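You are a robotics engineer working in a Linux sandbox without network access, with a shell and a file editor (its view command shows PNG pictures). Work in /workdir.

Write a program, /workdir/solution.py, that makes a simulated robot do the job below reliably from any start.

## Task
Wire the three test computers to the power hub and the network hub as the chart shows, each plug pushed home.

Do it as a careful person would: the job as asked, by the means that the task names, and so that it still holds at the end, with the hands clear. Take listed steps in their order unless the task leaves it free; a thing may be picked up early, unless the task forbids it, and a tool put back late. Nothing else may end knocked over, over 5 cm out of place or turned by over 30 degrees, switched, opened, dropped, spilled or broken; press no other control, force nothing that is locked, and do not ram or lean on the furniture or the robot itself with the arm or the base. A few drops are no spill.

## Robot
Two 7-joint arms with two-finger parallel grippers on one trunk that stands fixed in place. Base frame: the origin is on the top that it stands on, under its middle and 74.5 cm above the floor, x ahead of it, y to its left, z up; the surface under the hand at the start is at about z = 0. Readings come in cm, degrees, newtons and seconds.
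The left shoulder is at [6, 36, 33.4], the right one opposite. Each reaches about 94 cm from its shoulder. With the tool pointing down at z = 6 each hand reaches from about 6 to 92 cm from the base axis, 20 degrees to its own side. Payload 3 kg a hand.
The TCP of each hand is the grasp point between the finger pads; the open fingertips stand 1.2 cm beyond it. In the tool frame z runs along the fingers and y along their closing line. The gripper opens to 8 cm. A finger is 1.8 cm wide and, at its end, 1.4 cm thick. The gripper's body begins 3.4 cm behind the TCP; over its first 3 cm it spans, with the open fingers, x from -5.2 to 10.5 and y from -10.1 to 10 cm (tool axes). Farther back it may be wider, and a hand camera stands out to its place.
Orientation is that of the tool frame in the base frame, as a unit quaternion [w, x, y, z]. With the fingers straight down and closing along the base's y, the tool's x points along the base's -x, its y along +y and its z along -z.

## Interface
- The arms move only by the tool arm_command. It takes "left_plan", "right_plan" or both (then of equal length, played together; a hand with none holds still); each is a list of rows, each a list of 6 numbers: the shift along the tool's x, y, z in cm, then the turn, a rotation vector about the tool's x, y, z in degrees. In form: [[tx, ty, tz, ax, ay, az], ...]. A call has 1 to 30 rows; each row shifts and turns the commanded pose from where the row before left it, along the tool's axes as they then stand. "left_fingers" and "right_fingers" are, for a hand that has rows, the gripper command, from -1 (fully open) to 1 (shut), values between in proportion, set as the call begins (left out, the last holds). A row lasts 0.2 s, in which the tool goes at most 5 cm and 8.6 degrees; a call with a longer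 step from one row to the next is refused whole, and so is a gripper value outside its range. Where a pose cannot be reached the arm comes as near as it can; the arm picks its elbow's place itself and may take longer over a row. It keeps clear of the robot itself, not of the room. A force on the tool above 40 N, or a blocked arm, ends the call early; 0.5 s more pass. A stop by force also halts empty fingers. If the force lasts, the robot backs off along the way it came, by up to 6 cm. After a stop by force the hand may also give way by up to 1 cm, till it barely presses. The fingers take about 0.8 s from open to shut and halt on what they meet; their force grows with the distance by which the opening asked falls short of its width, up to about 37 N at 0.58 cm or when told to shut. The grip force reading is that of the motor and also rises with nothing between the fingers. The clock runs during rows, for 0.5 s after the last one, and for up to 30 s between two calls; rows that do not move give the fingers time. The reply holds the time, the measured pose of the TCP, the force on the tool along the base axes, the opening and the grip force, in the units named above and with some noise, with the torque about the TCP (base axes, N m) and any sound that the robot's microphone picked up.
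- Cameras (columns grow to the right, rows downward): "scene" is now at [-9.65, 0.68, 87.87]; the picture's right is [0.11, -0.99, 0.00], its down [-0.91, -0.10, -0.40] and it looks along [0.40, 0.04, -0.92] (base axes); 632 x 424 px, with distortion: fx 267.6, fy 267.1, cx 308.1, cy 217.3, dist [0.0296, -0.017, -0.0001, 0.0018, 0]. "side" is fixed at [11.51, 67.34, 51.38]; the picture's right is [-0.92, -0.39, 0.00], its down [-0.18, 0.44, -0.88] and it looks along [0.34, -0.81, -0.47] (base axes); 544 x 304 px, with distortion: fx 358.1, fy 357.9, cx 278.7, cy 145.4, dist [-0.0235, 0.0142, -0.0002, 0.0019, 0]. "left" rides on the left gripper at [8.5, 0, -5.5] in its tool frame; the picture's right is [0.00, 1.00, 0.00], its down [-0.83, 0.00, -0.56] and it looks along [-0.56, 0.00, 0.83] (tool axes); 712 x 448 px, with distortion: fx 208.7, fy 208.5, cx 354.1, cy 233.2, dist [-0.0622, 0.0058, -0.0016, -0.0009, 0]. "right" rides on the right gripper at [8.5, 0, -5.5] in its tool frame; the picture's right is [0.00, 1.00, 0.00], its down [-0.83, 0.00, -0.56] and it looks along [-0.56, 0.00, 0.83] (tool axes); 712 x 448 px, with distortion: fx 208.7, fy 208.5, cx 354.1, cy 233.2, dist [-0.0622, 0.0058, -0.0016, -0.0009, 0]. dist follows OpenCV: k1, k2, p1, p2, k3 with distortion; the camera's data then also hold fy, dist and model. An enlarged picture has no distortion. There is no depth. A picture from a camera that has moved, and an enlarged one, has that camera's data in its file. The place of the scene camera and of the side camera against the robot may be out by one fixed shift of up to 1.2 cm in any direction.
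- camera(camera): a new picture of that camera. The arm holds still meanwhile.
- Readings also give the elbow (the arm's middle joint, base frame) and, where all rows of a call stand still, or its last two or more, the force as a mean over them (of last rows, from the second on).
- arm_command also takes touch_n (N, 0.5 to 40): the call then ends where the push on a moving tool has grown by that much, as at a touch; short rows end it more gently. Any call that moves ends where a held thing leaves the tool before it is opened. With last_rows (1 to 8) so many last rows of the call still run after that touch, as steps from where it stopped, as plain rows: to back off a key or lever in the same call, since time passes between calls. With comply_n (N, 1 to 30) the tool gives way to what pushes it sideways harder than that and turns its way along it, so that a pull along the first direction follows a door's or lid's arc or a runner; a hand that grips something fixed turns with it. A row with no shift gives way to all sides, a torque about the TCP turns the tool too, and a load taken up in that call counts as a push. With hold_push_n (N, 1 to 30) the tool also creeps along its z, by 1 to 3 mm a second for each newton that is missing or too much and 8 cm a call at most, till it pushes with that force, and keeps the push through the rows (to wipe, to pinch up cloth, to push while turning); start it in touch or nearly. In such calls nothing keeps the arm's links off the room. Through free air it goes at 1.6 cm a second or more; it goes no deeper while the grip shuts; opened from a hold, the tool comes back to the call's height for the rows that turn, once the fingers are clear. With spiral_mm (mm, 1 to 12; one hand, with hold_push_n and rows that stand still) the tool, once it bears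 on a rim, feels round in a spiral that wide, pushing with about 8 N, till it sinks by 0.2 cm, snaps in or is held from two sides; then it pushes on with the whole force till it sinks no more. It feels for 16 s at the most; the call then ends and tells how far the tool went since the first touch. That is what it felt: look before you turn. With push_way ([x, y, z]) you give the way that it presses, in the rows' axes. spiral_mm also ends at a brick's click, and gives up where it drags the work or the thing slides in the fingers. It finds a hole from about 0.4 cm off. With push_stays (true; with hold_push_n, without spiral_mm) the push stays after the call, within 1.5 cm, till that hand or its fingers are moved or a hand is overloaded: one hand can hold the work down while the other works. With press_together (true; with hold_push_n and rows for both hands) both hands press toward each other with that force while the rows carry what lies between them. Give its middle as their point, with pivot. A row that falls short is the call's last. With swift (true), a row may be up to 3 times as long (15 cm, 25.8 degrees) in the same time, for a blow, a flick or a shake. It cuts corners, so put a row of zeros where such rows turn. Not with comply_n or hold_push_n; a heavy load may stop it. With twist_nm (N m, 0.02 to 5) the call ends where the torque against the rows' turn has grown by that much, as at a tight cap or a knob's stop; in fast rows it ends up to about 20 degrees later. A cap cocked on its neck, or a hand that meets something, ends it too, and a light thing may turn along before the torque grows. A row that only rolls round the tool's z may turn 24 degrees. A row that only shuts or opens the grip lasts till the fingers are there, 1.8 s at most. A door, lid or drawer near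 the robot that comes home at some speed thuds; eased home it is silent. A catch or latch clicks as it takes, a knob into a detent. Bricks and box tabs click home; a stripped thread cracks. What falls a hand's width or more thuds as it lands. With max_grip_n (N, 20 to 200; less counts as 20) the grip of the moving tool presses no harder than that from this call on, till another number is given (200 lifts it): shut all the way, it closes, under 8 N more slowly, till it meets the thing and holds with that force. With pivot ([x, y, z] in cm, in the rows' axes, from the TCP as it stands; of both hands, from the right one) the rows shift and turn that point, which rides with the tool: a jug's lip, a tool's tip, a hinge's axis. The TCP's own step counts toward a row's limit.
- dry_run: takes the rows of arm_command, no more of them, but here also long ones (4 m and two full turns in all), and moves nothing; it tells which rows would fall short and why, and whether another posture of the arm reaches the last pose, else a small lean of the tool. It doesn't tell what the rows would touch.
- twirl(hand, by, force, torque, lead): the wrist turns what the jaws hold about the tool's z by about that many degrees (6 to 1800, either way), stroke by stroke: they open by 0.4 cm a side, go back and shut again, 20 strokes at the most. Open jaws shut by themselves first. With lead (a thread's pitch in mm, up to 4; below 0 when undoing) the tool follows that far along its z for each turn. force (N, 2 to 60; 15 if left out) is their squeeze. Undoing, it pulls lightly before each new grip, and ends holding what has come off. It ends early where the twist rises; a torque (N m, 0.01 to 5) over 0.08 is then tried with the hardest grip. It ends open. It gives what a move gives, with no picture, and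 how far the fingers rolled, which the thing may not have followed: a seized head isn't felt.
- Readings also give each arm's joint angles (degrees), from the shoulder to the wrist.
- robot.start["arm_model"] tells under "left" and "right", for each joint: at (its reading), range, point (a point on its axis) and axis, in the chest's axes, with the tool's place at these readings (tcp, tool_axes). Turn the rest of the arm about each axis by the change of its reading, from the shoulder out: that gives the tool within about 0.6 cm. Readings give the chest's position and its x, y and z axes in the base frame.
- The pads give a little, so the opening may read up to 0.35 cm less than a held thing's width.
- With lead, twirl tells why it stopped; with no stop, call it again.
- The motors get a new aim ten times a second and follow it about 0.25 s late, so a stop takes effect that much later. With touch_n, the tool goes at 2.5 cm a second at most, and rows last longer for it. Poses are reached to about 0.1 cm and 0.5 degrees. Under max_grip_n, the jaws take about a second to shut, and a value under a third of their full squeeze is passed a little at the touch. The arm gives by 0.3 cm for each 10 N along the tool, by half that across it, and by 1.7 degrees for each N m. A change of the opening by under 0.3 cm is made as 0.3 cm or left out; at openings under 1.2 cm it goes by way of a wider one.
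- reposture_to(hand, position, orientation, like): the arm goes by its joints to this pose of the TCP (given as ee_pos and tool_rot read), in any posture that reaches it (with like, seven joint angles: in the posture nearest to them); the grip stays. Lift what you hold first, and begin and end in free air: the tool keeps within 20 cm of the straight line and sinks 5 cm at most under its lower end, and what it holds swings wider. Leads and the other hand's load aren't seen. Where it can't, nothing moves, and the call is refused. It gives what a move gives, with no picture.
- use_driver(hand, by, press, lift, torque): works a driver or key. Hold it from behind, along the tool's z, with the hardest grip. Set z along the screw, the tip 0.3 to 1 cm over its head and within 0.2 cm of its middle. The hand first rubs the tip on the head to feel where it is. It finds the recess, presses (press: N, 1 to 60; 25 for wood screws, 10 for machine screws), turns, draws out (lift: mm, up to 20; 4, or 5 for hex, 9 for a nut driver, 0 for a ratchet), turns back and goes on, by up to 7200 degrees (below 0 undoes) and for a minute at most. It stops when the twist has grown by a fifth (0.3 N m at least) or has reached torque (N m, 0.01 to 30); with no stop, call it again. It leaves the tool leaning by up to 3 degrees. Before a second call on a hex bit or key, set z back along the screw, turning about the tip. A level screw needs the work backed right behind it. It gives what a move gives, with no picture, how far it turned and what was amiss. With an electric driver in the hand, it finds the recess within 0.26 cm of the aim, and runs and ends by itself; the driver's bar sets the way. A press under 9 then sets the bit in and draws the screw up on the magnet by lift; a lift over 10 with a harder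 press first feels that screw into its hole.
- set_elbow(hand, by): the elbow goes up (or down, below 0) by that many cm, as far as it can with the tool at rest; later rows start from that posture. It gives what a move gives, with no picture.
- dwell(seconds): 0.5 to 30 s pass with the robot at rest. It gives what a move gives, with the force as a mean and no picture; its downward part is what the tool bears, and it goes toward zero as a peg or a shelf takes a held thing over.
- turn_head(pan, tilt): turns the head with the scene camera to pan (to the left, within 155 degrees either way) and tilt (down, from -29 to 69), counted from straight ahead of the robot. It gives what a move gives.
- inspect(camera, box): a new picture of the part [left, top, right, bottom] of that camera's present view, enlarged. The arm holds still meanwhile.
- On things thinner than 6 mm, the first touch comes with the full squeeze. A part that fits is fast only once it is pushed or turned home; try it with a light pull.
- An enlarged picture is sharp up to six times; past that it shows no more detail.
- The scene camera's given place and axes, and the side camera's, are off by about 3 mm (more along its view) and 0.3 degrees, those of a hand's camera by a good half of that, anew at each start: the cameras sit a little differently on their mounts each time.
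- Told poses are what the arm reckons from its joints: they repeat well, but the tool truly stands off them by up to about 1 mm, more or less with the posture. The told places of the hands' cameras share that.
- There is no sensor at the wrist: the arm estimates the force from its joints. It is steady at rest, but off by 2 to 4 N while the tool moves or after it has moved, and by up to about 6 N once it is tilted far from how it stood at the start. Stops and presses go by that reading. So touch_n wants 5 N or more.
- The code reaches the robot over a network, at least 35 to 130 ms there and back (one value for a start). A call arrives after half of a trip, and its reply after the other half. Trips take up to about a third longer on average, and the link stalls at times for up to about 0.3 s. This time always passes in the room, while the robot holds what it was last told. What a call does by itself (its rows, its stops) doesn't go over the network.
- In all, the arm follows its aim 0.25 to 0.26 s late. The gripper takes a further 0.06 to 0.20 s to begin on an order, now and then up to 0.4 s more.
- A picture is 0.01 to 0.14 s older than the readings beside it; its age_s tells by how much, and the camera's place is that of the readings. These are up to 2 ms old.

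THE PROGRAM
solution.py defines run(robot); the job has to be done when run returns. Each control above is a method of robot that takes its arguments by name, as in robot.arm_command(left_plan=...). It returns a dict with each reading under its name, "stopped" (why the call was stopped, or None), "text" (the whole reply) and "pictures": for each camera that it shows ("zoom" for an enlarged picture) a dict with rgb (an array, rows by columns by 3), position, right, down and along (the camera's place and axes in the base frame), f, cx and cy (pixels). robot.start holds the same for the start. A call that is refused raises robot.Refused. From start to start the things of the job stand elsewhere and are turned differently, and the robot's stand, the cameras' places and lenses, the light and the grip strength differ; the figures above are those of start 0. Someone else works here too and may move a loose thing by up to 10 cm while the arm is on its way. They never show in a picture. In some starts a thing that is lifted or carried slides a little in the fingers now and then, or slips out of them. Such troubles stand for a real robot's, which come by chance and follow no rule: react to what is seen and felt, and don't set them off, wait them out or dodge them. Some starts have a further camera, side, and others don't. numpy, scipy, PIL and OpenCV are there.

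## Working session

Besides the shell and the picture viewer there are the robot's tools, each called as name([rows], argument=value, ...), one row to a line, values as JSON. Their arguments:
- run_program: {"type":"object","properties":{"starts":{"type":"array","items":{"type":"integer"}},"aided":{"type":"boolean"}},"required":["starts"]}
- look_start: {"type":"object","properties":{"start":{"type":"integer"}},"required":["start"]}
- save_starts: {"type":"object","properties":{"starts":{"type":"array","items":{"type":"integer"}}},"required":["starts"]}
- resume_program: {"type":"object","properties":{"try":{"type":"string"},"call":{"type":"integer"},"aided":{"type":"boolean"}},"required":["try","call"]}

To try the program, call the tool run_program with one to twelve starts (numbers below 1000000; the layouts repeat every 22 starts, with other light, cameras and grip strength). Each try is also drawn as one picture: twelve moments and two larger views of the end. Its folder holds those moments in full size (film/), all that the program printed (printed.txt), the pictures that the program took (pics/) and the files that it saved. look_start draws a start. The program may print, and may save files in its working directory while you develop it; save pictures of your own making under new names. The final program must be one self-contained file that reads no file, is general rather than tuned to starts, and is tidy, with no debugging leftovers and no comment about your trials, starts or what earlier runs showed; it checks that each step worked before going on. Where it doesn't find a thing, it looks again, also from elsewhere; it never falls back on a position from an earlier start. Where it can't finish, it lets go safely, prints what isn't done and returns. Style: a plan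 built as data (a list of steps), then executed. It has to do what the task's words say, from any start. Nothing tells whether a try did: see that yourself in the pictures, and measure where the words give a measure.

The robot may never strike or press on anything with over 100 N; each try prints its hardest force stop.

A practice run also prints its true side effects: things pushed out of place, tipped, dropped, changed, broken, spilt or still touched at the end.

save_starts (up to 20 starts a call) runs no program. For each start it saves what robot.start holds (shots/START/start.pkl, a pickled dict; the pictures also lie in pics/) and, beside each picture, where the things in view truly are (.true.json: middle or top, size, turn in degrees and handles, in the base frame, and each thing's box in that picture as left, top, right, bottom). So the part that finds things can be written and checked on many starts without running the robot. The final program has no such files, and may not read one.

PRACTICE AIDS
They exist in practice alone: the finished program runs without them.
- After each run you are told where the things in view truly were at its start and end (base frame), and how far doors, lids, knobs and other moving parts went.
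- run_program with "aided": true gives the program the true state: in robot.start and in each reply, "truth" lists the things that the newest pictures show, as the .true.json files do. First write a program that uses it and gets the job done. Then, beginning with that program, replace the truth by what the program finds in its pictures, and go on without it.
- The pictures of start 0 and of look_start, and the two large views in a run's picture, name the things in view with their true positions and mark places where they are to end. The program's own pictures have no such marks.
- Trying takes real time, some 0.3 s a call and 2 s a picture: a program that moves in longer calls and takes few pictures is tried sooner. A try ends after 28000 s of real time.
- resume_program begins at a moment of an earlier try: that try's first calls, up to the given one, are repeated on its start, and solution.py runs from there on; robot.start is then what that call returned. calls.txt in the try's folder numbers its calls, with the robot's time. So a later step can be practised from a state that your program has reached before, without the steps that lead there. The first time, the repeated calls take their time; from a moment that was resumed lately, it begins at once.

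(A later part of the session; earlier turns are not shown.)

View /workdir/tmp/a.png

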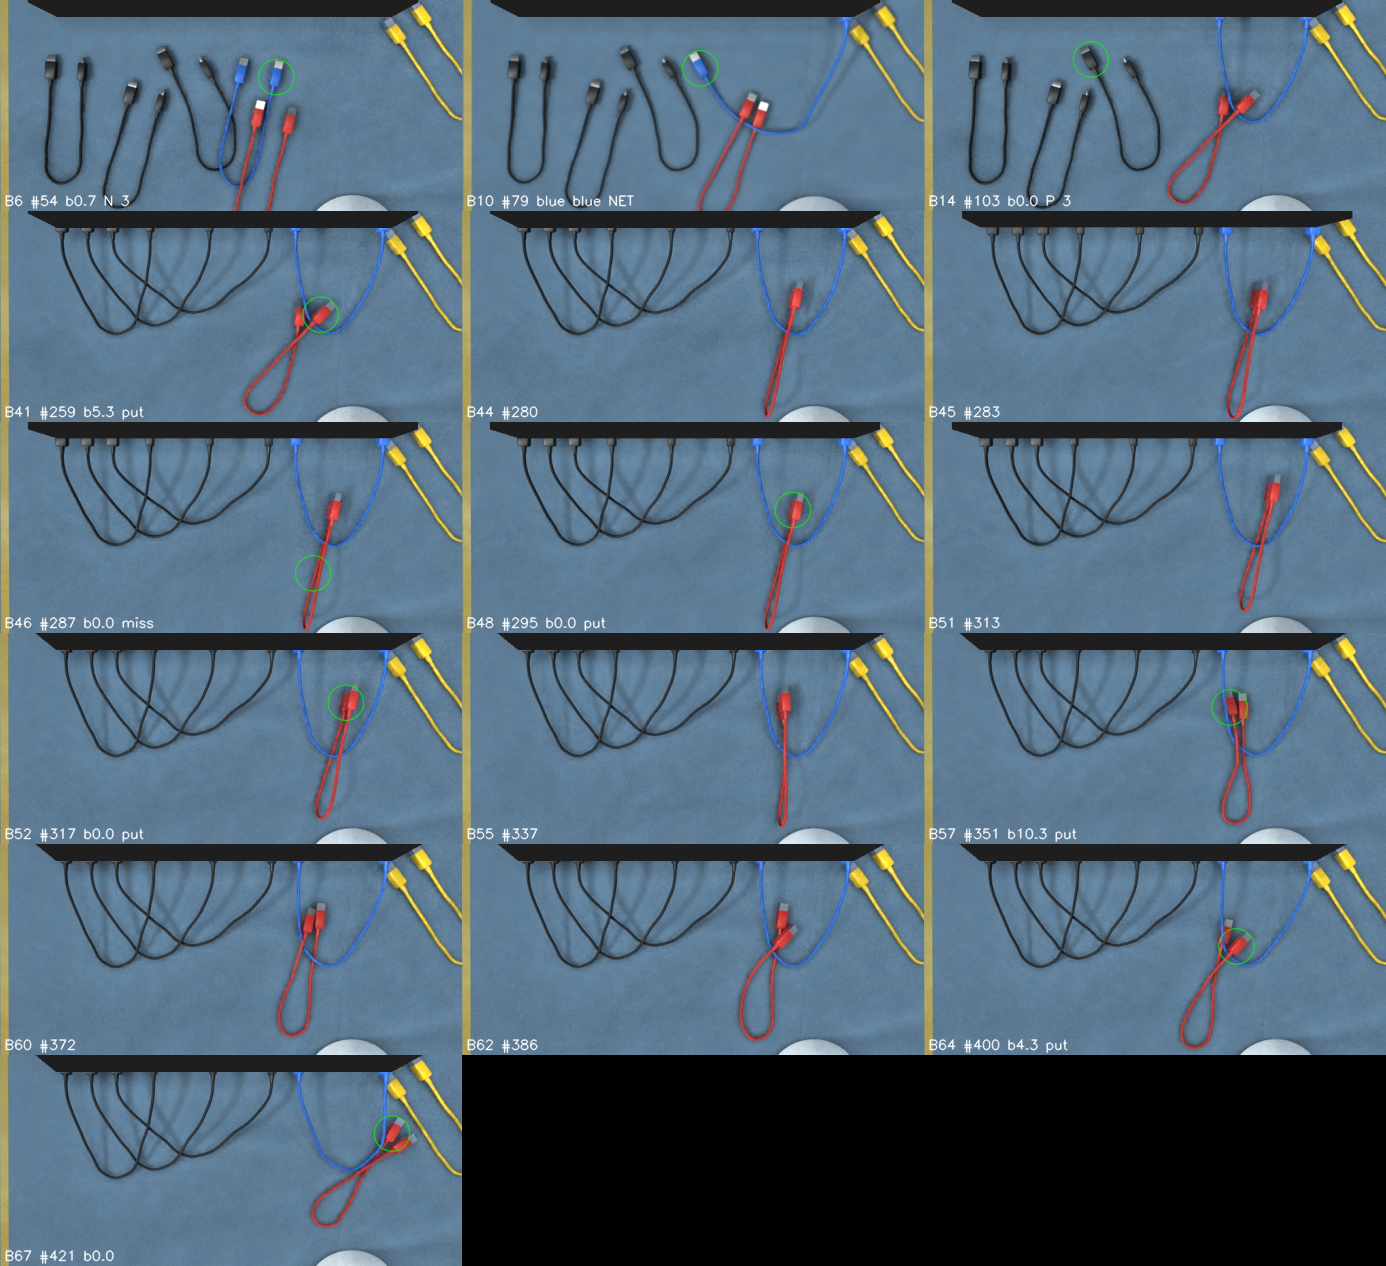

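```bash
cd /workdir; ls; wc -l dev/parts/*.py; cat dev/parts/80_job.py
```

```text
__pycache__
dev
log.txt
pics
runs
shots
solution.py
start0
tmp
   200 dev/parts/10_geom.py
    25 dev/parts/20_fingers.py
    81 dev/parts/30_rig.py
   104 dev/parts/35_chart.py
   371 dev/parts/40_leads.py
    67 dev/parts/45_arm.py
   345 dev/parts/50_grasp.py
    83 dev/parts/55_grip.py
   123 dev/parts/70_hand.py
   640 dev/parts/80_job.py
  2039 total


# ------------------------------------------------------------------ the order of the wires

End = namedtuple("End", "plug socket trouble hooked")


def side_of(wire, socket):
    """1 for the left socket of a wire, -1 for the right one."""
    return np.sign(2 * socket.y - sum(end.y for end in wire.sockets))


def hook_pulls(rig, loops, wire, plug, socket):
    """How far each hung wire is dragged aside when a plug whose cable lies under it is lifted over to a socket.

    It counts for more where the plug's cable will bend away from the pull, since the hook then can't slide off.
    """
    y, pulls = across_of(rig, plug.xy), []
    for other, loop in loops.items():
        low, high = sorted(end.y for end in other.sockets)
        leftward = (socket.y - (low if y < low else high)) * (y <= high)
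        rightward = ((high if y > high else low) - socket.y) * (y >= low)
        stuck = (rightward if side_of(wire, socket) > 0 else leftward) > 0
        under = smoothstep(within([loop], [plug.xy, *plug.cable[:13:3]]), -1.5, -0.3)
        pulls.append(under * (max(leftward, rightward, 0.0) + 4.0 * stuck))
    return np.array(pulls)


def loose_end(rig, loops, wire, plug, socket, trouble=0.0):
    """A plug with its socket, and whether it would hook a hung wire badly on its way there."""
    return End(plug, socket, trouble, bool((hook_pulls(rig, loops, wire, plug, socket) > 4.5).any()))


def match_ends(rig, loops, wire, lead):
    """The plugs of a free lead with their sockets, and the trouble of moving each one first, least first.

    The first move should open the fold wide, so that the other plug only turns where it lies: a narrow fold pushes
    it against the rig, and a taut cable drags it. The first plug can be freed from a hook, the second one hardly.
    """
    across = {plug: across_of(rig, plug.xy) for plug in lead}
    if wire.colour == "black":
        sockets = dict(zip(sorted(lead, key=lambda plug: -plug.width), sorted(wire.sockets, key=lambda socket: socket.kind)))
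    else:
        sockets = dict(zip(sorted(lead, key=across.get), sorted(wire.sockets, key=lambda socket: socket.y)))
    pulls = {plug: ((hook_pulls(rig, loops, wire, plug, sockets[plug]) / 6) ** 2).sum() for plug in lead}
    ends = []
    for plug, socket in sockets.items():
        gap, way = (socket.y - across[plug.partner]) * side_of(wire, socket), max(depth_of(rig, plug.xy) - 4, 4.0)
        span = np.hypot(gap, depth_of(rig, plug.partner.xy) - BODY - RELIEF)
        trouble = (0.7 * max(3 - gap, 0) + 0.03 * way * max(10 - gap, 0) + 0.03 * max(gap - 18, 0) + 0.3 * max(span - 28, 0)
                   + min(pulls[plug], 1.0) + min(2 * pulls[plug.partner], 6.0) + 6.0 * plug.pinned)
        ends.append(loose_end(rig, loops, wire, plug, socket, trouble))
    return sorted(ends, key=lambda end: end.trouble)


def in_the_way(course, lead):
    """How much a cable along a course would hinder taking the plugs of a lead."""
    return sum(smoothstep(np.linalg.norm(course - plug.xy, axis=1).min(), 3.6, 2.0) for plug in lead)


def upset(rig, crossed, ends, other):
    """How much the wiring of a lead would upset another that crosses it.

    That one is lifted where it lies on top near a plug, and dragged along where the two are clasped.
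    """
    clasped, middle = len({crossing.under for crossing in crossed}) > 1, across_of(rig, middle_of(other))
    away = {plug: (socket.y - across_of(rig, plug.xy)) * np.sign(across_of(rig, plug.xy) - middle) for plug, socket, *_ in ends}
    return sum(np.interp(behind, [8.0, 15.0], [2.5, 0.4]) + 0.15 * clasped * max(away[plug], 0.0)
               for plug, behind, under in crossed if under)


def order_wires(bench, hung, wires, leads):
    """The wires in the order that leaves the fewest plugs under cables, each with where its lead lies."""
    rig, crossed = bench.rig, {pair: crossings(bench, *pair) for pair in itertools.permutations(leads, 2)}

    @functools.cache
    def hindered(wire, lead, other):
        return (in_the_way(np.concatenate([plug.half for plug in other]), lead)
                + upset(rig, crossed[lead, other], match_ends(rig, {}, wire, lead), other))

    @functools.cache
    def alone(wire, lead, before):
        loops = {**hung, **{other: likely_loop(rig, other) for other in before}}
        depths = [within([loop], [plug.xy]) for loop in loops.values() for plug in lead]
        return match_ends(rig, loops, wire, lead)[0].trouble + np.interp(depths, [-3.5, 0, 4, 7], [0, 0.7, 0.8, 0.3]).sum()

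    def trouble(order):
        order = [(wire, lead) for wire, lead in order if lead]
        return sum(alone(wire, lead, frozenset(other for other, _ in order[:k]))
                   + sum(hindered(wire, lead, later) for _, later in order[k + 1:]) for k, (wire, lead) in enumerate(order))

    shares = []
    for colour in sorted({wire.colour for wire in wires}):
        own = [wire for wire in wires if wire.colour == colour]
        found = ([lead for lead in leads if lead[0].colour == colour] + [None] * len(own))[:len(own)]
        shares.append([list(zip(own, share)) for share in itertools.permutations(found)])
    best = min((order for share in itertools.product(*shares) for order in itertools.permutations(sum(share, []))),
               key=trouble)
    return [(wire, lead and middle_of(lead)) for wire, lead in sorted(best, key=lambda item: item[1] is None)]


# ------------------------------------------------------------------ the job

class Job:
    """The state of the work, and the steps that advance it; each step tells whether it worked.

    One hand works at a time while the other is parked. Each suits the side of the bench away from its shoulder.
    """

    VIEWPOINTS = ((-14.0, -1.0), (-9.0, 9.0), (-9.0, -9.0), (-17.0, 5.0))

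    def __init__(self, robot):
        self.robot, self.sounds = robot, []
        self.hands = [Hand(robot, name, self.sounds) for name in ("right", "left")]
        self.hand = self.wires = self.doubted = None
        self.seated, self.loops, self.failures, self.fumbles, self.drags_left = {}, {}, [], 0, 18
        self.setbacks, self.droops, self.tippings = Counter(), Counter(), Counter()

    @property
    def rig(self):
        return self.hand.rig

    @property
    def room(self):
        return Room(self.hand, self.seated, self.loops)

    def room_for(self, hand, *poses):
        """The room of either hand, once it has gone to its lookout and on through some poses."""
        return Room(hand, self.seated, self.loops, [self.lookout(hand), *poses])

    def over_rig(self, x, y, z, pitch=0.0):
        return Pose(at_height(on_rig(self.rig, [x, y, 0.0]), z), self.rig[3], pitch)

    def lookout(self, hand, viewpoint=0):
        """The pose from which a hand sees the whole bench in front of the rig."""
        x, y = self.VIEWPOINTS[viewpoint % len(self.VIEWPOINTS)]
        eye = at_height(on_rig(hand.rig, [x, y, 0.0]), 45.0)
        eye[1] = np.clip(eye[1], hand.arm.shoulder[1] - 54, hand.arm.shoulder[1] + 54)
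        return camera_pose(eye, hand.rig[3], -25.0)

    def come_up(self, viewpoint=0):
        hand = self.hand
        if np.linalg.norm(hand.aim.place - self.lookout(hand, viewpoint).place) < 0.5:
            return
        twisted = abs(hand.aim.yaw - self.rig[3]) > 120
        goal = hand.aim.at(28.0)._replace(pitch=-10.0) if twisted else self.lookout(hand, viewpoint)
        hand.move(*self.room.retreat(hand.aim), goal, rest=2)
        if twisted or abs(hand.joints[2]) > 12:
            hand.swing_to(self.lookout(hand, viewpoint))

    def hands_in_turn(self):
        return sorted(self.hands, key=lambda hand: hand is not self.hand)

    def use(self, hand):
        """Parks the working hand if it is the other one, and brings this one over the bench."""
        if hand is not self.hand:
            if self.hand:
                self.come_up()
                self.hand.park()
            self.hand = hand
            hand.swing_to(self.lookout(hand))

    # -------------------------------------------------------------- getting ready

    def find_rig(self):
        rig = spot_rig(View(self.robot.start["pictures"]["scene"]))
        for hand in self.hands:
            hand.park()
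        for pan in (0.0, -30.0, 30.0):
            if rig is None:
                self.robot.turn_head(pan=pan, tilt=60.0)
                rig = spot_rig(View(self.robot.camera(camera="scene")["pictures"]["scene"]))
        for hand in self.hands:
            hand.rig = rig
        return rig is not None

    def measure_sockets(self):
        """Lets each hand measure the sockets for itself; one that can't takes no part in the work."""
        self.hands = [hand for hand in self.hands if self.calibrate(hand)]
        if self.hands:
            self.use(self.hands[-1])
        return bool(self.hands)

    def face_sockets(self, y, back, zoom, **fingers):
        """A picture of the sockets round a place in their row, or None where the arm doesn't get to."""
        for pitch in (0.0, -10.0, -20.0):
            pose = self.over_rig(-back - 0.08 * pitch, y, 10.0, pitch)
            if self.hand.arm.may_reach(pose) and self.room.passes(pose):
                self.hand.move(pose, rest=2, **fingers)
                return self.hand.look(on_rig(self.rig, [0.0, y, 0.5]), zoom)
        return None

    def calibrate(self, hand):
        """Calibrates a hand's camera on its open fingers, then fits the rig to the rims of the sockets."""
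        self.use(hand)
        middle = [socket for socket in SOCKETS.values() if abs(socket.y) < 11]
        for y, back in ((0.0, 3.0), (2.0, 4.5), (-3.0, 2.0), (4.0, 3.0)):
            view = self.face_sockets(y, back, 2.2, opening=8.0)
            shift = view and camera_shift(view, hand.opening)
            if shift is not None:
                hand.shift = shift
                view.eye = view.tcp + view.tool @ (CAMERA_PLACE + shift)
                rig, share = fit_rims([view], search_rims(view, self.rig, middle), middle, [1, 1, 1, 2])
                if share > 0.5:
                    views = [view, self.face_sockets(17.0, back, 3.0), self.face_sockets(-17.0, back, 3.0)]
                    rig, share = fit_rims(list(filter(None, views)), rig, list(SOCKETS.values()), [1, 1, 1, 2])
                if share > 0.5:
                    hand.rig = rig
                    return True
        return False

    def read_wiring(self):
        for hand, (x, y, z) in itertools.product(self.hands[::-1], ((3, 0, 36), (0, 3, 33), (5, -3, 40), (-4, 0, 36))):
            pose = self.over_rig(x, y, z)
            if hand.arm.may_reach(pose):
                self.use(hand)
                hand.move(self.over_rig(-3.0, y, z), pose, rest=1)
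                self.wires = read_chart(hand.look(on_rig(self.rig, [14.0, 0.0, 5.0]), 2.2), self.rig)
                if self.wires:
                    return True
        return False

    # -------------------------------------------------------------- looking

    def survey(self, viewpoint=0):
        """The map of the whole bench in front of the rig; notes where the joined wires hang."""
        self.come_up(viewpoint)
        views = [self.hand.look(at_height(on_rig(self.rig, [-17.0, side, 0.0]), 0.0), 2.45) for side in (14.0, -14.0)]
        bench = Bench(views, self.rig, on_rig(self.rig, [-18.0, 0.0, 0.0]), (22.0, 42.0))
        self.loops = {wire: traced_loop(bench, wire) for wire in self.wires if self.joined(wire)}
        return bench

    def loose_leads(self, bench, colour):
        wires = [wire for wire in self.wires if wire.colour == colour and not self.joined(wire)]
        anchors = [socket for wire in wires for socket in wire.sockets if socket in self.seated]
        return find_leads(bench, colour, len(wires), anchors, self.seated) if wires else []

    def free_leads(self, bench):
        return [lead for colour in bench.maps for lead in self.loose_leads(bench, colour) if not lead[1].socket]

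    def joined(self, wire):
        return all(socket in self.seated for socket in wire.sockets)

    def close_pose(self, hand, plug):
        """The pose from which a hand best sees a plug from above, or None."""
        room, middle = self.room_for(hand), at_height(plug.xy - 1.5 * heading(plug.yaw)[:2], 21.0)
        away = unit(at_height(middle - hand.arm.shoulder, 0.0))
        options = sorted(itertools.product((0, 3, -3, 6, -6), (-25, -35, -12, 0), (0, 30, -30)),
                         key=lambda option: 0.3 * abs(option[0]) + 0.03 * abs(option[1] + 25) + 0.01 * abs(option[2]))
        poses = (camera_pose(middle + ahead * away, hand.rig[3] + yaw, pitch) for ahead, pitch, yaw in options)
        return next((pose for pose in poses if room.admits(pose, 8.0) and room.passes(pose)), None)

    def look_closely(self, pose, plug):
        """The map round a plug from above, and the plug on it; None for a plug that has gone."""
        middle = at_height(plug.xy - 1.5 * heading(plug.yaw)[:2], 0.0)
        self.hand.move(pose, rest=1)
        bench = Bench([self.hand.look(middle, 2.4)], self.rig, middle, (12.0, 14.0), 0.05)
        return bench, refine_plug(bench, plug)

    # -------------------------------------------------------------- making room

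    def drag(self, plugs, choose):
        """Moves a lead along the bench by the best grasp that choose(room, plug) finds; tells whether it set about it."""
        options = []
        for hand, (rank, plug) in itertools.product(self.hands_in_turn(), enumerate(plugs if self.drags_left else ())):
            trouble = 1.0 * (hand is not self.hand) + 0.7 * rank
            grasp = all(trouble < total for total, *_ in options) and choose(self.room_for(hand), plug)
            if grasp:
                options.append((trouble + grasp.cost, hand, plug, grasp))
        if options:
            _, hand, plug, grasp = min(options, key=lambda option: option[0])
            self.use(hand)
            self.drags_left -= 1
            if self.pick_up(plug, grasp):
                hand.move(grasp.leave, stride=0.5, touch_n=6.5)
                self.release()
        return bool(options)

    def draw_back(self, bench, lead):
        """Draws back a free lead if a plug of it lies too near the rig."""
        shift, near = way_back(bench, lead), [plug for plug in lead if depth_of(self.rig, plug.xy) <= NEAREST]
        return shift is not None and self.drag(sorted(near, key=lambda plug: depth_of(self.rig, plug.xy)),
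                                               lambda room, plug: choose_draw(bench, room, plug, shift, self.failures))

    def fetch(self, bench, ends):
        """Pulls a plug that can't be made out into the open."""
< truncated lines 308-372 >
...ntinue
            choice = self.choose_end(bench, [end for end in ends if end.plug.score])
            if not choice:
                misses += 1
                continue
            end, plug, grasp = choice
            near = plug.partner.xy
            if self.pick_up(plug, grasp):
                self.deliver(bench, wire, end, self.square_up(end.socket, grasp))
        self.setbacks[wire] += not self.joined(wire)
        return self.joined(wire)

    def deliver(self, bench, wire, end, grasp):
        """Takes the held plug to the socket that it fits, or else lays it down where it can be taken better."""
        hand, behind, side = self.hand, grasp.hold.behind, side_of(wire, end.socket)
        lift = hand.tcp[2] - grasp_pose(grasp).place[2] + roll_lift(grasp.roll, grasp.opening)
        empty = [socket for socket in sorted(wire.sockets, key=lambda socket: socket != end.socket) if socket not in self.seated]
        socket = next((socket for socket in empty if self.holds_plug_for(socket)), None)
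        on_its_side = not socket and any(abs(hand.gripped - SHAPES[other.kind].height) < 0.09 for other in wire.sockets)
        droop, left = 0.0, grasp_pose(grasp)
        if grasp.leave:
            hand.move(grasp.leave, stride=0.5, touch_n=6.5)
            left = hand.aim.at(left.place[2])
        if socket and grasp.direct:
            if self.push_in(socket, planned_grip(socket.kind, grasp.pitch, behind, lift), end.hooked):
                self.seated[socket] = wire.colour
                return
            droop = self.droops[socket]
        else:
            self.failures.append(end.plug.xy)
        pitches = [grasp.pitch + (-1) ** grasp.backward * share * (droop + 10) for share in (1.0, 0.6, 0.3, 0.0)]
        rest = choose_rest(bench, self.room, end.plug, grasp, end.socket, side, pitches[3 * (behind > TAIL):], self.failures)
        self.tippings[end.socket] += on_its_side
        if not (rest and on_its_side and self.tippings[end.socket] > 1 and self.tip_over(rest, self.tippings[end.socket])):
            self.put_down(rest or left, 4.0 if behind > TAIL + 0.3 else TRAVEL_Z)

    def holds_plug_for(self, socket):
        return SHAPES[socket.kind].width - 0.09 < self.hand.gripped < SHAPES[socket.kind].widest

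    def pick_up(self, plug, grasp):
        """Takes hold as planned, and tells whether something of about the right thickness is in the fingers.

        Where sweeping keeps failing it is left out, since it also moves a plug that lies on top of the cable.
        """
        hand, pose, thin = self.hand, grasp_pose(grasp), grasp.hold.behind > TAIL
        if not hand.move(pose.at(TRAVEL_Z + 1), opening=grasp.opening, rest=1):
            hand.unreached.append(pose)
            return False
        spot = at_height(pose.place, 0.5)
        if self.doubted is None or np.linalg.norm(plug.xy - self.doubted) > 0.5:
            if not still_there(Bench([hand.look(spot, 3.0)], self.rig, spot, (6.0, 6.0), 0.05), plug, grasp.hold.behind):
                self.doubted = plug.xy
                return False
        if grasp.entry and self.fumbles % 3 != 2:
            hand.move(grasp.entry.at(TRAVEL_Z), opening=0.0, rest=3)
            if hand.move(grasp.entry, stride=0.5, touch_n=9.0):
                hand.move(pose.moved(SWEEP_LIFT * UP), stride=0.4, touch_n=9.0)
            hand.set_fingers(grasp.opening)
        else:
            hand.move(pose.moved(3.8 * UP), stride=1.0)
        if not hand.stopped:
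            hand.move(pose, stride=0.3, touch_n=9.0)
        if np.linalg.norm(hand.tcp - pose.place) < 0.45:
            hand.set_fingers(0.0)
            if 0.19 < hand.gripped < (0.8 if thin else 1.75):
                self.fumbles = 0
                return True
            hand.set_fingers(grasp.opening)
        elif not hand.stopped:
            hand.unreached.append(pose)
        self.failures.append(pose.place[:2])
        self.fumbles += 1
        self.withdraw()
        return False

    def square_up(self, socket, grasp):
        """Takes a plug that the fingers have caught by its edges anew with the hand rolled; returns the grasp."""
        hand, widest = self.hand, SHAPES[socket.kind].widest
        for roll in (0.0, 13.0, -13.0) if socket.kind != "round" else ():
            rolled = grasp._replace(roll=roll, opening=widest + 0.5)
            if hand.gripped > widest and self.room.clears(grasp_pose(rolled), rolled.opening):
                hand.move(hand.aim.moved(0.3 * UP), opening=rolled.opening, rest=2)
                hand.move(grasp_pose(rolled), stride=0.3, touch_n=9.0)
                hand.set_fingers(0.0)
                grasp = rolled
        return grasp

    def carry(self, pose, z=TRAVEL_Z):
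        """Takes what the hand holds over the other cables to above a pose; tells whether it still holds it."""
        hand, width = self.hand, self.hand.opening
        if hand.rise_to(z, stride=0.5, touch_n=7.0):
            hand.move(pose.at(hand.aim.place[2]), stride=0.5, touch_n=7.0)
        return hand.opening > max(0.6 * width, 0.1)

    def put_down(self, pose, z):
        """Lays down what the hand holds: along the bench where the way is short, else by way of a height."""
        hand = self.hand
        if np.linalg.norm(pose.place - hand.aim.place) < 7.0:
            hand.move(hand.aim.at(max(hand.aim.place[2], pose.place[2] + 0.6)), stride=0.5)
            hand.move(pose.moved(0.6 * UP), stride=0.5, touch_n=7.0)
        elif not self.carry(pose, z):
            return self.release()
        hand.move(pose._replace(place=at_height(hand.aim.place, pose.place[2] + 0.1), yaw=hand.aim.yaw), stride=0.5, touch_n=9.0)
        self.release()

    def release(self):
        self.hand.set_fingers(self.hand.opening + 1.2)
        self.withdraw()

    def withdraw(self):
        """Takes the empty hand up from among the cables. One that clings to a finger is slackened till it lets go."""
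        hand = self.hand
        hand.rise_to(3.8, stride=1.0)
        hand.set_fingers(1.3)
        for aside in (0.0, 3.0, -6.0):
            way = self.room.retreat(hand.aim)
            if not way or hand.move(*way, stride=0.8, touch_n=6.5):
                return
            slack = hand.aim.at(TRAVEL_Z).moved(turn(self.rig[3]) @ [2.0, aside, 0.0])
            if hand.stopped and self.room.admits(slack, 1.3):
                hand.move(slack, stride=0.5, touch_n=9.0)

    def tip_over(self, rest, count):
        """Rolls a plug that lay on its side and lets it settle, one way or the other by turns."""
        hand, above = self.hand, rest.at(8.5)
        for roll in np.array([55.0, -55.0]) * (-1) ** count:
            rolled = above._replace(roll=roll)
            away = rolled.moved(-5.0 * rolled.axes[:, 2])
            if self.room.clears(rolled, 3.0) and self.room.passes(above, rolled, away, above.at(14.0)):
                if self.carry(above, above.place[2]):
                    hand.move(rolled, rest=1)
                hand.set_fingers(3.0)
                hand.move(away, above.at(14.0), stride=2.0)
                return True
        return False

    def look_at_grip(self, socket, grip, hooked):
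        """Brings the held plug before its socket, nose first, and measures on the way how it sits in the fingers.

        A hooked cable slides off toward the back when the plug is turned well into its way.
        """
        hand, views = self.hand, []
        ready = pushing_pose(self.rig, socket, grip, -LOOK_GAP)
        ready = ready.at(max(TRAVEL_Z, ready.place[2] + 1.2))
        side = np.copysign(1.0, in_rig(self.rig, ready.place)[1] - in_rig(self.rig, hand.tcp)[1])
        hand.rise_to(TRAVEL_Z, stride=1.5)
        for angle in (55 * side, 22 * side, -22 * side, 0.0)[not hooked:]:
            aside = ready.moved(-1.5 * heading(self.rig[3]))._replace(yaw=ready.yaw + angle)
            way = [hand.aim.toward(aside, 0.15)._replace(yaw=aside.yaw), aside] if abs(angle) > 30 else [aside]
            if self.room.passes(*way, ready):
                break
        for poses in (way, [ready]):
            hand.move(*poses, stride=1.5, rest=1)
            views.append(hand.look(hand.tcp + 0.7 * hand.axes[:, 2], 4.0))
        return measure_grip(views, socket.kind, grip)

    def push_in(self, socket, grip, hooked):
        """Pushes the held plug home and lets go. A miss is felt round in a spiral, a jam is eased by tilting."""
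        hand, shape, forward = self.hand, SHAPES[socket.kind], heading(self.rig[3])

        def snapped():
            return self.sounds[heard:][-1:] == ["snap"]

        for attempt, tilt in enumerate((0.0, 0.0, 5.0, -5.0)):
            seen = self.look_at_grip(socket, grip, hooked and not attempt)
            if not shape.width - 0.2 < hand.gripped < shape.widest + 0.1:
                return False
            if not attempt:
                self.droops[socket] = 30.0 * (self.droops[socket] < 15) if seen is None else 0.7 * (seen[2] - grip[2])
            grip = grip if seen is None else seen
            for lean in (tilt, tilt - 3.0, tilt + 3.0):
                before, home = (pushing_pose(self.rig, socket, grip, depth, lean) for depth in (-0.7, shape.tip))
                if self.room.clears(home.moved(-0.6 * forward), shape.width) and self.room.passes(before, home):
                    break
            else:
                return False
            heard = len(self.sounds)
            hand.move(before.moved(-0.7 * forward), stride=0.5, touch_n=12.0)
            hand.move(before, stride=0.5, rest=2)
            hand.move(before, rest=1)
            hand.move(home.moved(0.9 * forward), stride=0.2, touch_n=24.0, loaded=True)
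            if not snapped():
                hand.shift_by(-0.1 * forward, loaded=True)
                hand.command([STILL] * 2, hold_push_n=25.0, spiral_mm=5.0, push_way=list(map(float, hand.axes.T @ forward)))
                hand.take_measured()
            if snapped():
                self.let_go(shape)
                return True
            hand.shift_by(((before.place - hand.tcp) @ forward - 0.7) * forward, stride=0.4)
        return False

    def let_go(self, shape):
        """Eases the push on a plug in its socket, opens just enough and rises."""
        hand, forward = self.hand, heading(self.rig[3])
        hand.shift_by(((hand.tcp - hand.aim.place) @ forward) * forward, loaded=True)
        hand.set_fingers(shape.width + 0.45)
        hand.shift_by(4.0 * UP - 0.2 * forward, stride=1.0)

    # -------------------------------------------------------------- checking

    def press_home(self, socket):
        """Takes the plug in a socket and presses it home; a socket found empty is noted as such."""
        shape, forward = SHAPES[socket.kind], heading(self.rig[3])
        for hand, pitch in itertools.product(self.hands_in_turn(), (4, 12, -4, -10)):
            pose = pushing_pose(hand.rig, socket, planned_grip(socket.kind, pitch, 0.5), shape.tip)
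            if self.room_for(hand).passes(pose.at(TRAVEL_Z + 2), pose):
                self.use(hand)
                hand.rise_to(TRAVEL_Z + 2)
                hand.move(pose.at(TRAVEL_Z + 2), opening=shape.width + 0.5, rest=2)
                if hand.move(pose, stride=0.3, touch_n=9.0):
                    hand.set_fingers(0.0)
                    if self.holds_plug_for(socket):
                        hand.shift_by(2.0 * forward, stride=0.2, touch_n=22.0, loaded=True)
                    else:
                        del self.seated[socket]
                return self.let_go(shape)

    def check_seats(self):
        """Looks at the plugs that were put in and presses home the doubtful ones, or all if a loose one isn't seen."""
        pops, sound = self.sounds.count("pop"), set()
        self.sounds.clear()
        for y in (18.2, 8.0, 0.0, -8.0, -18.2):
            sockets = [socket for socket in self.seated if abs(socket.y - y) < 4]
            for hand in self.hands_in_turn() if sockets else ():
                self.use(hand)
                hand.rise_to(TRAVEL_Z + 2)
                view = self.face_sockets(y, 3.0, 4.0, opening=8.0)
                if view:
                    sound |= {socket for socket in sockets if sits_home(view, self.rig, socket)}
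                    break
        doubtful = [socket for socket in self.seated if socket not in sound]
        for socket in sorted(self.seated if len(doubtful) < pops else doubtful, key=lambda socket: socket.y):
            self.press_home(socket)

    # -------------------------------------------------------------- the end

    def lay_out(self, count):
        """Finds so many free leads, from other places if need be, and draws back those that lie too near the rig."""
        found = []
        while len(found) < len(self.VIEWPOINTS) and not any(len(leads) >= count for _, leads in found):
            bench = self.survey(len(found))
            found.append((bench, self.free_leads(bench)))
            if any(self.draw_back(bench, lead) for lead in found[-1][1]):
                found = []
        return max(found, key=lambda item: len(item[1]))

    def plan_wiring(self):
        """The wires still to be joined, each with where its lead lies: begun ones first, troublesome ones last."""
        self.check_seats()
        wires = [wire for wire in self.wires if not self.joined(wire) and self.setbacks[wire] < 3]
        fresh = [wire for wire in wires if self.seated.keys().isdisjoint(wire.sockets)]
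        order = [(wire, None) for wire in wires if wire not in fresh]
        if fresh:
            bench, leads = self.lay_out(len(fresh))
            order += order_wires(bench, self.loops, fresh, leads)
        return sorted(order, key=lambda item: self.setbacks[item[0]])

    def stand_clear(self):
        if self.hand:
            self.hand.set_fingers(max(self.hand.opening + 0.4, 1.9))
            self.come_up()


Step = namedtuple("Step", "what action arguments")


def run(robot):
    job = Job(robot)
    preparation = [Step("find the rig", job.find_rig, ()),
                   Step("measure the sockets", job.measure_sockets, ()),
                   Step("read the chart", job.read_wiring, ())]
    for step in preparation:
        if not step.action(*step.arguments):
            job.stand_clear()
            print(f"Nothing is wired: could not {step.what}.")
            return
    for _ in range(12):
        try:
            plan = [Step(f"join {wire.sockets[0].name} to {wire.sockets[1].name}", job.connect, (wire, near))
                    for wire, near in job.plan_wiring()]
            if not plan:
                break
            for step in plan:
                if not step.action(*step.arguments):
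                    break
        except robot.Refused:
            job.stand_clear()
    job.stand_clear()
    undone = [f"Not done: {a.name} to {b.name}." for _, (a, b) in job.wires if not {a, b} <= set(job.seated)]
    print("\n".join(undone) or "All six leads are in as the chart shows.")
```

```bash
cd /workdir; sed -n 300,376p dev/parts/80_job.py; cat dev/parts/45_arm.py dev/parts/70_hand.py
```

```text
    # -------------------------------------------------------------- one wire

    def loose_ends(self, wire, leads, near):
        """The plugs that could go in next, each with its socket."""
        empty = [socket for socket in wire.sockets if socket not in self.seated]
        if len(empty) == 1:
            return [loose_end(self.rig, self.loops, wire, a, empty[0]) for a, b in leads if b.socket in wire.sockets]
        free = sorted((lead for lead in leads if not lead[1].socket),
                      key=lambda lead: 0 if near is None else np.linalg.norm(middle_of(lead) - near))
        return match_ends(self.rig, self.loops, wire, free[0]) if free else []

    def choose_end(self, bench, ends):
        """Picks the end and the hand that suit best and looks closely; returns the end, its plug and the grasp."""
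        options = []
        for end, hand in itertools.product(ends, self.hands):
            cramped = max(52 - np.linalg.norm(end.plug.xy - hand.arm.shoulder[:2]), 0.0)
            options.append((end.trouble + 0.03 * cramped + 0.4 * (hand is not self.hand), end, hand))
        ranked = []
        for trouble, end, hand in sorted(options, key=lambda option: option[0]):
            pose = all(trouble < total for total, *_ in ranked) and self.close_pose(hand, end.plug)
            room = pose and self.room_for(hand, pose)
            grasp = room and choose_grasp(bench, room, end.plug, end.socket, self.failures, self.droops[end.socket])
            if grasp:
                ranked.append((trouble + grasp.cost, end, hand, pose))
        for _, end, hand, pose in sorted(ranked, key=lambda option: option[0]):
            self.use(hand)
            close, plug = self.look_closely(pose, end.plug)
            grasp = plug and choose_grasp(close, self.room, plug, end.socket, self.failures, self.droops[end.socket])
            if grasp:
                return end, plug, grasp
            self.come_up()
        return None

    def connect(self, wire, near):
        """Plugs in both ends of a wire, moving a plug to a better place first where it lies badly.

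        It breaks off where another plug has come out meanwhile.
        """
        misses, drags, others = 0, 0, set(self.seated) - set(wire.sockets)
        for _ in range(14):
            if self.joined(wire) or misses > len(self.VIEWPOINTS):
                break
            self.come_up(misses)
            if "pop" in self.sounds:
                self.check_seats()
                if not others <= set(self.seated):
                    return False
            bench = self.survey(misses)
            ends = self.loose_ends(wire, self.loose_leads(bench, wire.colour), near)
            if drags < 2 + 2 * len(self.seated.keys() & wire.sockets) + bool(misses) and self.make_room(bench, ends, misses):
                drags += 1
                continue
            choice = self.choose_end(bench, [end for end in ends if end.plug.score])
            if not choice:
                misses += 1
                continue
            end, plug, grasp = choice
            near = plug.partner.xy
            if self.pick_up(plug, grasp):
                self.deliver(bench, wire, end, self.square_up(end.socket, grasp))
        self.setbacks[wire] += not self.joined(wire)
        return self.joined(wire)

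    def deliver(self, bench, wire, end, grasp):
        """Takes the held plug to the socket that it fits, or else lays it down where it can be taken better."""
        hand, behind, side = self.hand, grasp.hold.behind, side_of(wire, end.socket)
        lift = hand.tcp[2] - grasp_pose(grasp).place[2] + roll_lift(grasp.roll, grasp.opening)
        empty = [socket for socket in sorted(wire.sockets, key=lambda socket: socket != end.socket) if socket not in self.seated]
        socket = next((socket for socket in empty if self.holds_plug_for(socket)), None)
        on_its_side = not socket and any(abs(hand.gripped - SHAPES[other.kind].height) < 0.09 for other in wire.sockets)
        droop, left = 0.0, grasp_pose(grasp)
        if grasp.leave:
            hand.move(grasp.leave, stride=0.5, touch_n=6.5)
            left = hand.aim.at(left.place[2])
        if socket and grasp.direct:
            if self.push_in(socket, planned_grip(socket.kind, grasp.pitch, behind, lift), end.hooked):
                self.seated[socket] = wire.colour


# ------------------------------------------------------------------ the arms

WRIST, FLANGE = 8.8, 20.7


def steps_between(poses, stride, degrees):
    """The poses on straight lines through given ones, at most a stride and so many degrees apart."""
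    points = []
    for last, pose in zip(poses, poses[1:]):
        turning = np.linalg.norm(np.subtract(pose[1:], last[1:]))
        count = int(np.ceil(max(np.linalg.norm(pose.place - last.place) / stride, turning / degrees, 1e-6)))
        points += [last.toward(pose, k / count) for k in range(1, count + 1)]
    return points


class Arm:
    """A model of an arm, which foretells how its joints go: each step is the least that moves the tool as told."""

    MARGINS = np.array([6.0, 6.0, 6.0, 3.5, 8.0, 8.0, 8.0])

    def __init__(self, start, name):
        model, chest = start["arm_model"][name], np.array(start["chest axes"], float)
        self.side = 1.0 if name == "left" else -1.0
        self.points = start["chest position"] + np.array(model["point"]) @ chest
        self.hinges, self.tool = unit(np.array(model["axis"]) @ chest), (np.array(model["tool_axes"]) @ chest).T
        self.tcp, self.shoulder = start["chest position"] + np.array(model["tcp"]) @ chest, self.points[1]
        self.at, self.range = np.array(model["at"]), np.array(model["range"]).T

    def frames(self, joints):
        """The tool's place and axes, and a point on each joint's axis with its direction."""
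        turns = Rotation.from_rotvec(self.hinges * (joints - self.at)[:, None], degrees=True).as_matrix()
        axes, origin, points, hinges = np.eye(3), np.zeros(3), [], []
        for point, hinge, spin in zip(self.points, self.hinges, turns):
            points.append(origin + axes @ point)
            hinges.append(axes @ hinge)
            axes = axes @ spin
            origin = points[-1] - axes @ point
        return origin + axes @ self.tcp, axes @ self.tool, np.array(points), np.array(hinges)

    def follow(self, joints, poses):
        """The joint angles, step by step, along straight lines through poses."""
        course = [np.asarray(joints, float)]
        for pose in steps_between(poses, 2.0, 4.0) + [poses[-1]]:
            tcp, axes, points, hinges = self.frames(course[-1])
            effect = np.vstack([np.cross(hinges, tcp - points).T / 100, hinges.T])
            miss = np.append((pose.place - tcp) / 100, np.cross(axes.T, pose.axes.T).sum(0) / 2)
            course.append(course[-1] + np.degrees(effect.T @ np.linalg.solve(effect @ effect.T + 1e-5 * np.eye(6), miss)))
        return np.array(course)

    def within_range(self, course):
        """Whether a course keeps off the stops and the stretched elbow, and has no sudden swing."""
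        low, high = np.minimum(self.range[0] + self.MARGINS, course[0]), np.maximum(self.range[1] - self.MARGINS, course[0])
        return bool(((course >= low) & (course <= high)).all() and course[:, 3].min() > 55
                    and np.abs(np.diff(course, axis=0)).max() < 25)

    def may_reach(self, pose):
        """A quick test that rules out what is plainly too near, too far or turned too far."""
        flange = pose.place - FLANGE * pose.axes[:, 2] - self.shoulder
        span = np.linalg.norm(flange - WRIST * unit(at_height(flange, 0.0)))
        return 22.5 < span < 70 and -205 < self.side * (pose.yaw - yaw_of(flange)) < 115

    def upright(self, pose, joints):
        """Joint angles like the given ones, but with the elbow over the line from the shoulder to the hand."""
        bearing = yaw_of(pose.place - FLANGE * pose.axes[:, 2] - self.shoulder)
        return [-self.side * bearing, joints[1], 0.0, joints[3], 0.0, joints[5], self.side * (pose.yaw - bearing)]


# ------------------------------------------------------------------ the hands

STILL = [0.0] * 6


class Hand:
    """One hand: keeps the pose it was last told, moves it along straight lines and takes its pictures.

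    rig is where the rig stands by this hand's own reckoning, shift how far its camera sits from its told place,
    unreached the poses that it has fallen short of.
    """

    def __init__(self, robot, name, sounds):
        self.robot, self.name, self.arm = robot, name, Arm(robot.start, name)
        self.lens = robot.start["pictures"][name]
        self.rig, self.shift, self.sounds, self.unreached = None, np.zeros(3), sounds, []
        self.aim = Pose(None, 0.0, 0.0)
        self.read(robot.start)
        self.take_measured()

    def read(self, reply):
        w, x, y, z = reply[f"{self.name}_tool_rot"]
        self.tcp = np.array(reply[f"{self.name}_ee_pos"], float)
        self.axes = Rotation.from_quat([x, y, z, w]).as_matrix()
        self.opening = float(reply[f"{self.name}_grip_width"])
        self.joints = np.array(reply[f"{self.name}_joint angles"], float)
        self.stopped = reply.get("stopped")
        self.listen(reply)

    def listen(self, reply):
        self.sounds += [sound for sound in str(reply.get("heard")).split(", ") if sound in ("snap", "pop")]

    def take_measured(self):
        """Takes the measured pose for the one last told."""
        yaw, roll, pitch = Rotation.from_matrix(self.axes @ TOOL_DOWN).as_euler("ZXY", degrees=True)
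        self.aim, self.aim_axes = Pose(self.tcp, self.aim.yaw + wrap(yaw - self.aim.yaw), -pitch, roll), self.axes

    def command(self, rows, opening=None, **options):
        if opening is not None:
            options[f"{self.name}_fingers"] = float(np.clip(1 - opening / 4, -1, 1))
        self.read(self.robot.arm_command(**{f"{self.name}_plan": rows}, **options))

    def rows_to(self, points):
        rows, place, axes = [], self.aim.place, self.aim_axes
        for point in points:
            spin = Rotation.from_matrix(axes.T @ point.axes).as_rotvec(degrees=True)
            spin *= min(1.0, 8.4 / (np.linalg.norm(spin) + 1e-9))
            rows.append([float(v) for v in (*(axes.T @ (point.place - place)), *spin)])
            place, axes = point.place, axes @ Rotation.from_rotvec(spin, degrees=True).as_matrix()
        return rows, axes

    def move(self, *poses, stride=4.0, rest=0, opening=None, loaded=False, **options):
        """Goes through poses in straight lines and tells whether it got to the last.

        A loaded hand gives way, so its measured pose says nothing about the one it was told.
        """
        points = steps_between([self.aim, *poses], stride, 6.5)
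        for first in range(0, len(points), 27):
            part, start = points[first:first + 27], self.aim
            rows, axes = self.rows_to(part)
            self.command(rows + [STILL] * (rest if part[-1] is points[-1] else 0), opening, **options)
            self.aim, self.aim_axes = part[-1], axes
            if self.stopped:
                self.take_measured()
                if "on the row's line" in self.stopped and np.allclose(start[1:], part[-1][1:]) and len(poses) == 1:
                    way = unit(part[-1].place - start.place)
                    self.aim, self.aim_axes = start.moved(((self.tcp - start.place) @ way) * way), axes
                return False
        off = np.linalg.norm(self.tcp - self.aim.place)
        skew = np.degrees(Rotation.from_matrix(self.axes.T @ self.aim_axes).magnitude())
        if not loaded and (off > (0.09 if rest else 0.4) or skew > (0.7 if rest else 2.0)):
            self.take_measured()
        return loaded or (off < 0.8 and skew < 4.0)

    def shift_by(self, offset, **options):
        return self.move(self.aim.moved(offset), **options)

    def rise_to(self, z, **options):
        return self.aim.place[2] >= z or self.move(self.aim.at(z), **options)

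    def swing_to(self, pose):
        """Goes by the joints to a pose in free air, with the elbow over the line from the shoulder to the hand."""
        x, y, z, w = map(float, Rotation.from_matrix(pose.axes).as_quat())
        try:
            self.read(self.robot.reposture_to(hand=self.name, position=pose.place.tolist(), orientation=[w, x, y, z],
                                              like=list(map(float, self.arm.upright(pose, self.joints)))))
        except self.robot.Refused:
            return self.move(pose)
        self.aim = pose
        self.take_measured()
        return not self.stopped

    def park(self):
        """Goes up out of the other arm's way."""
        self.swing_to(Pose(self.arm.shoulder + [40.0, 0.0, 40.0], 0.0, 30.0))

    @property
    def gripped(self):
        """The width of what the shut fingers hold, which is a little more than their opening since the pads give."""
        return self.opening + 0.07

    def set_fingers(self, opening):
        self.command([STILL] * 4, opening)

    def look(self, point, zoom):
        """A picture of the hand's camera, enlarged round a point."""
        right, down, along = CAMERA_AXES @ self.axes.T
        whole = View({**self.lens, "position": self.tcp + self.axes @ CAMERA_PLACE,
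                      "right": right, "down": down, "along": along}, self.shift)
        half = whole.size / zoom / 2
        middle = np.clip(whole.project(point), half, whole.size - half)
        box = [int(round(v)) for v in (*(middle - half), *(middle + half))]
        reply = self.robot.inspect(camera=self.name, box=box)
        self.listen(reply)
        return View(reply["pictures"]["zoom"], self.shift)


def camera_pose(eye, yaw, pitch):
    """The hand's pose that puts its camera at a place."""
    pose = Pose(eye, yaw, pitch)
    return pose.moved(-pose.axes @ CAMERA_PLACE)
```

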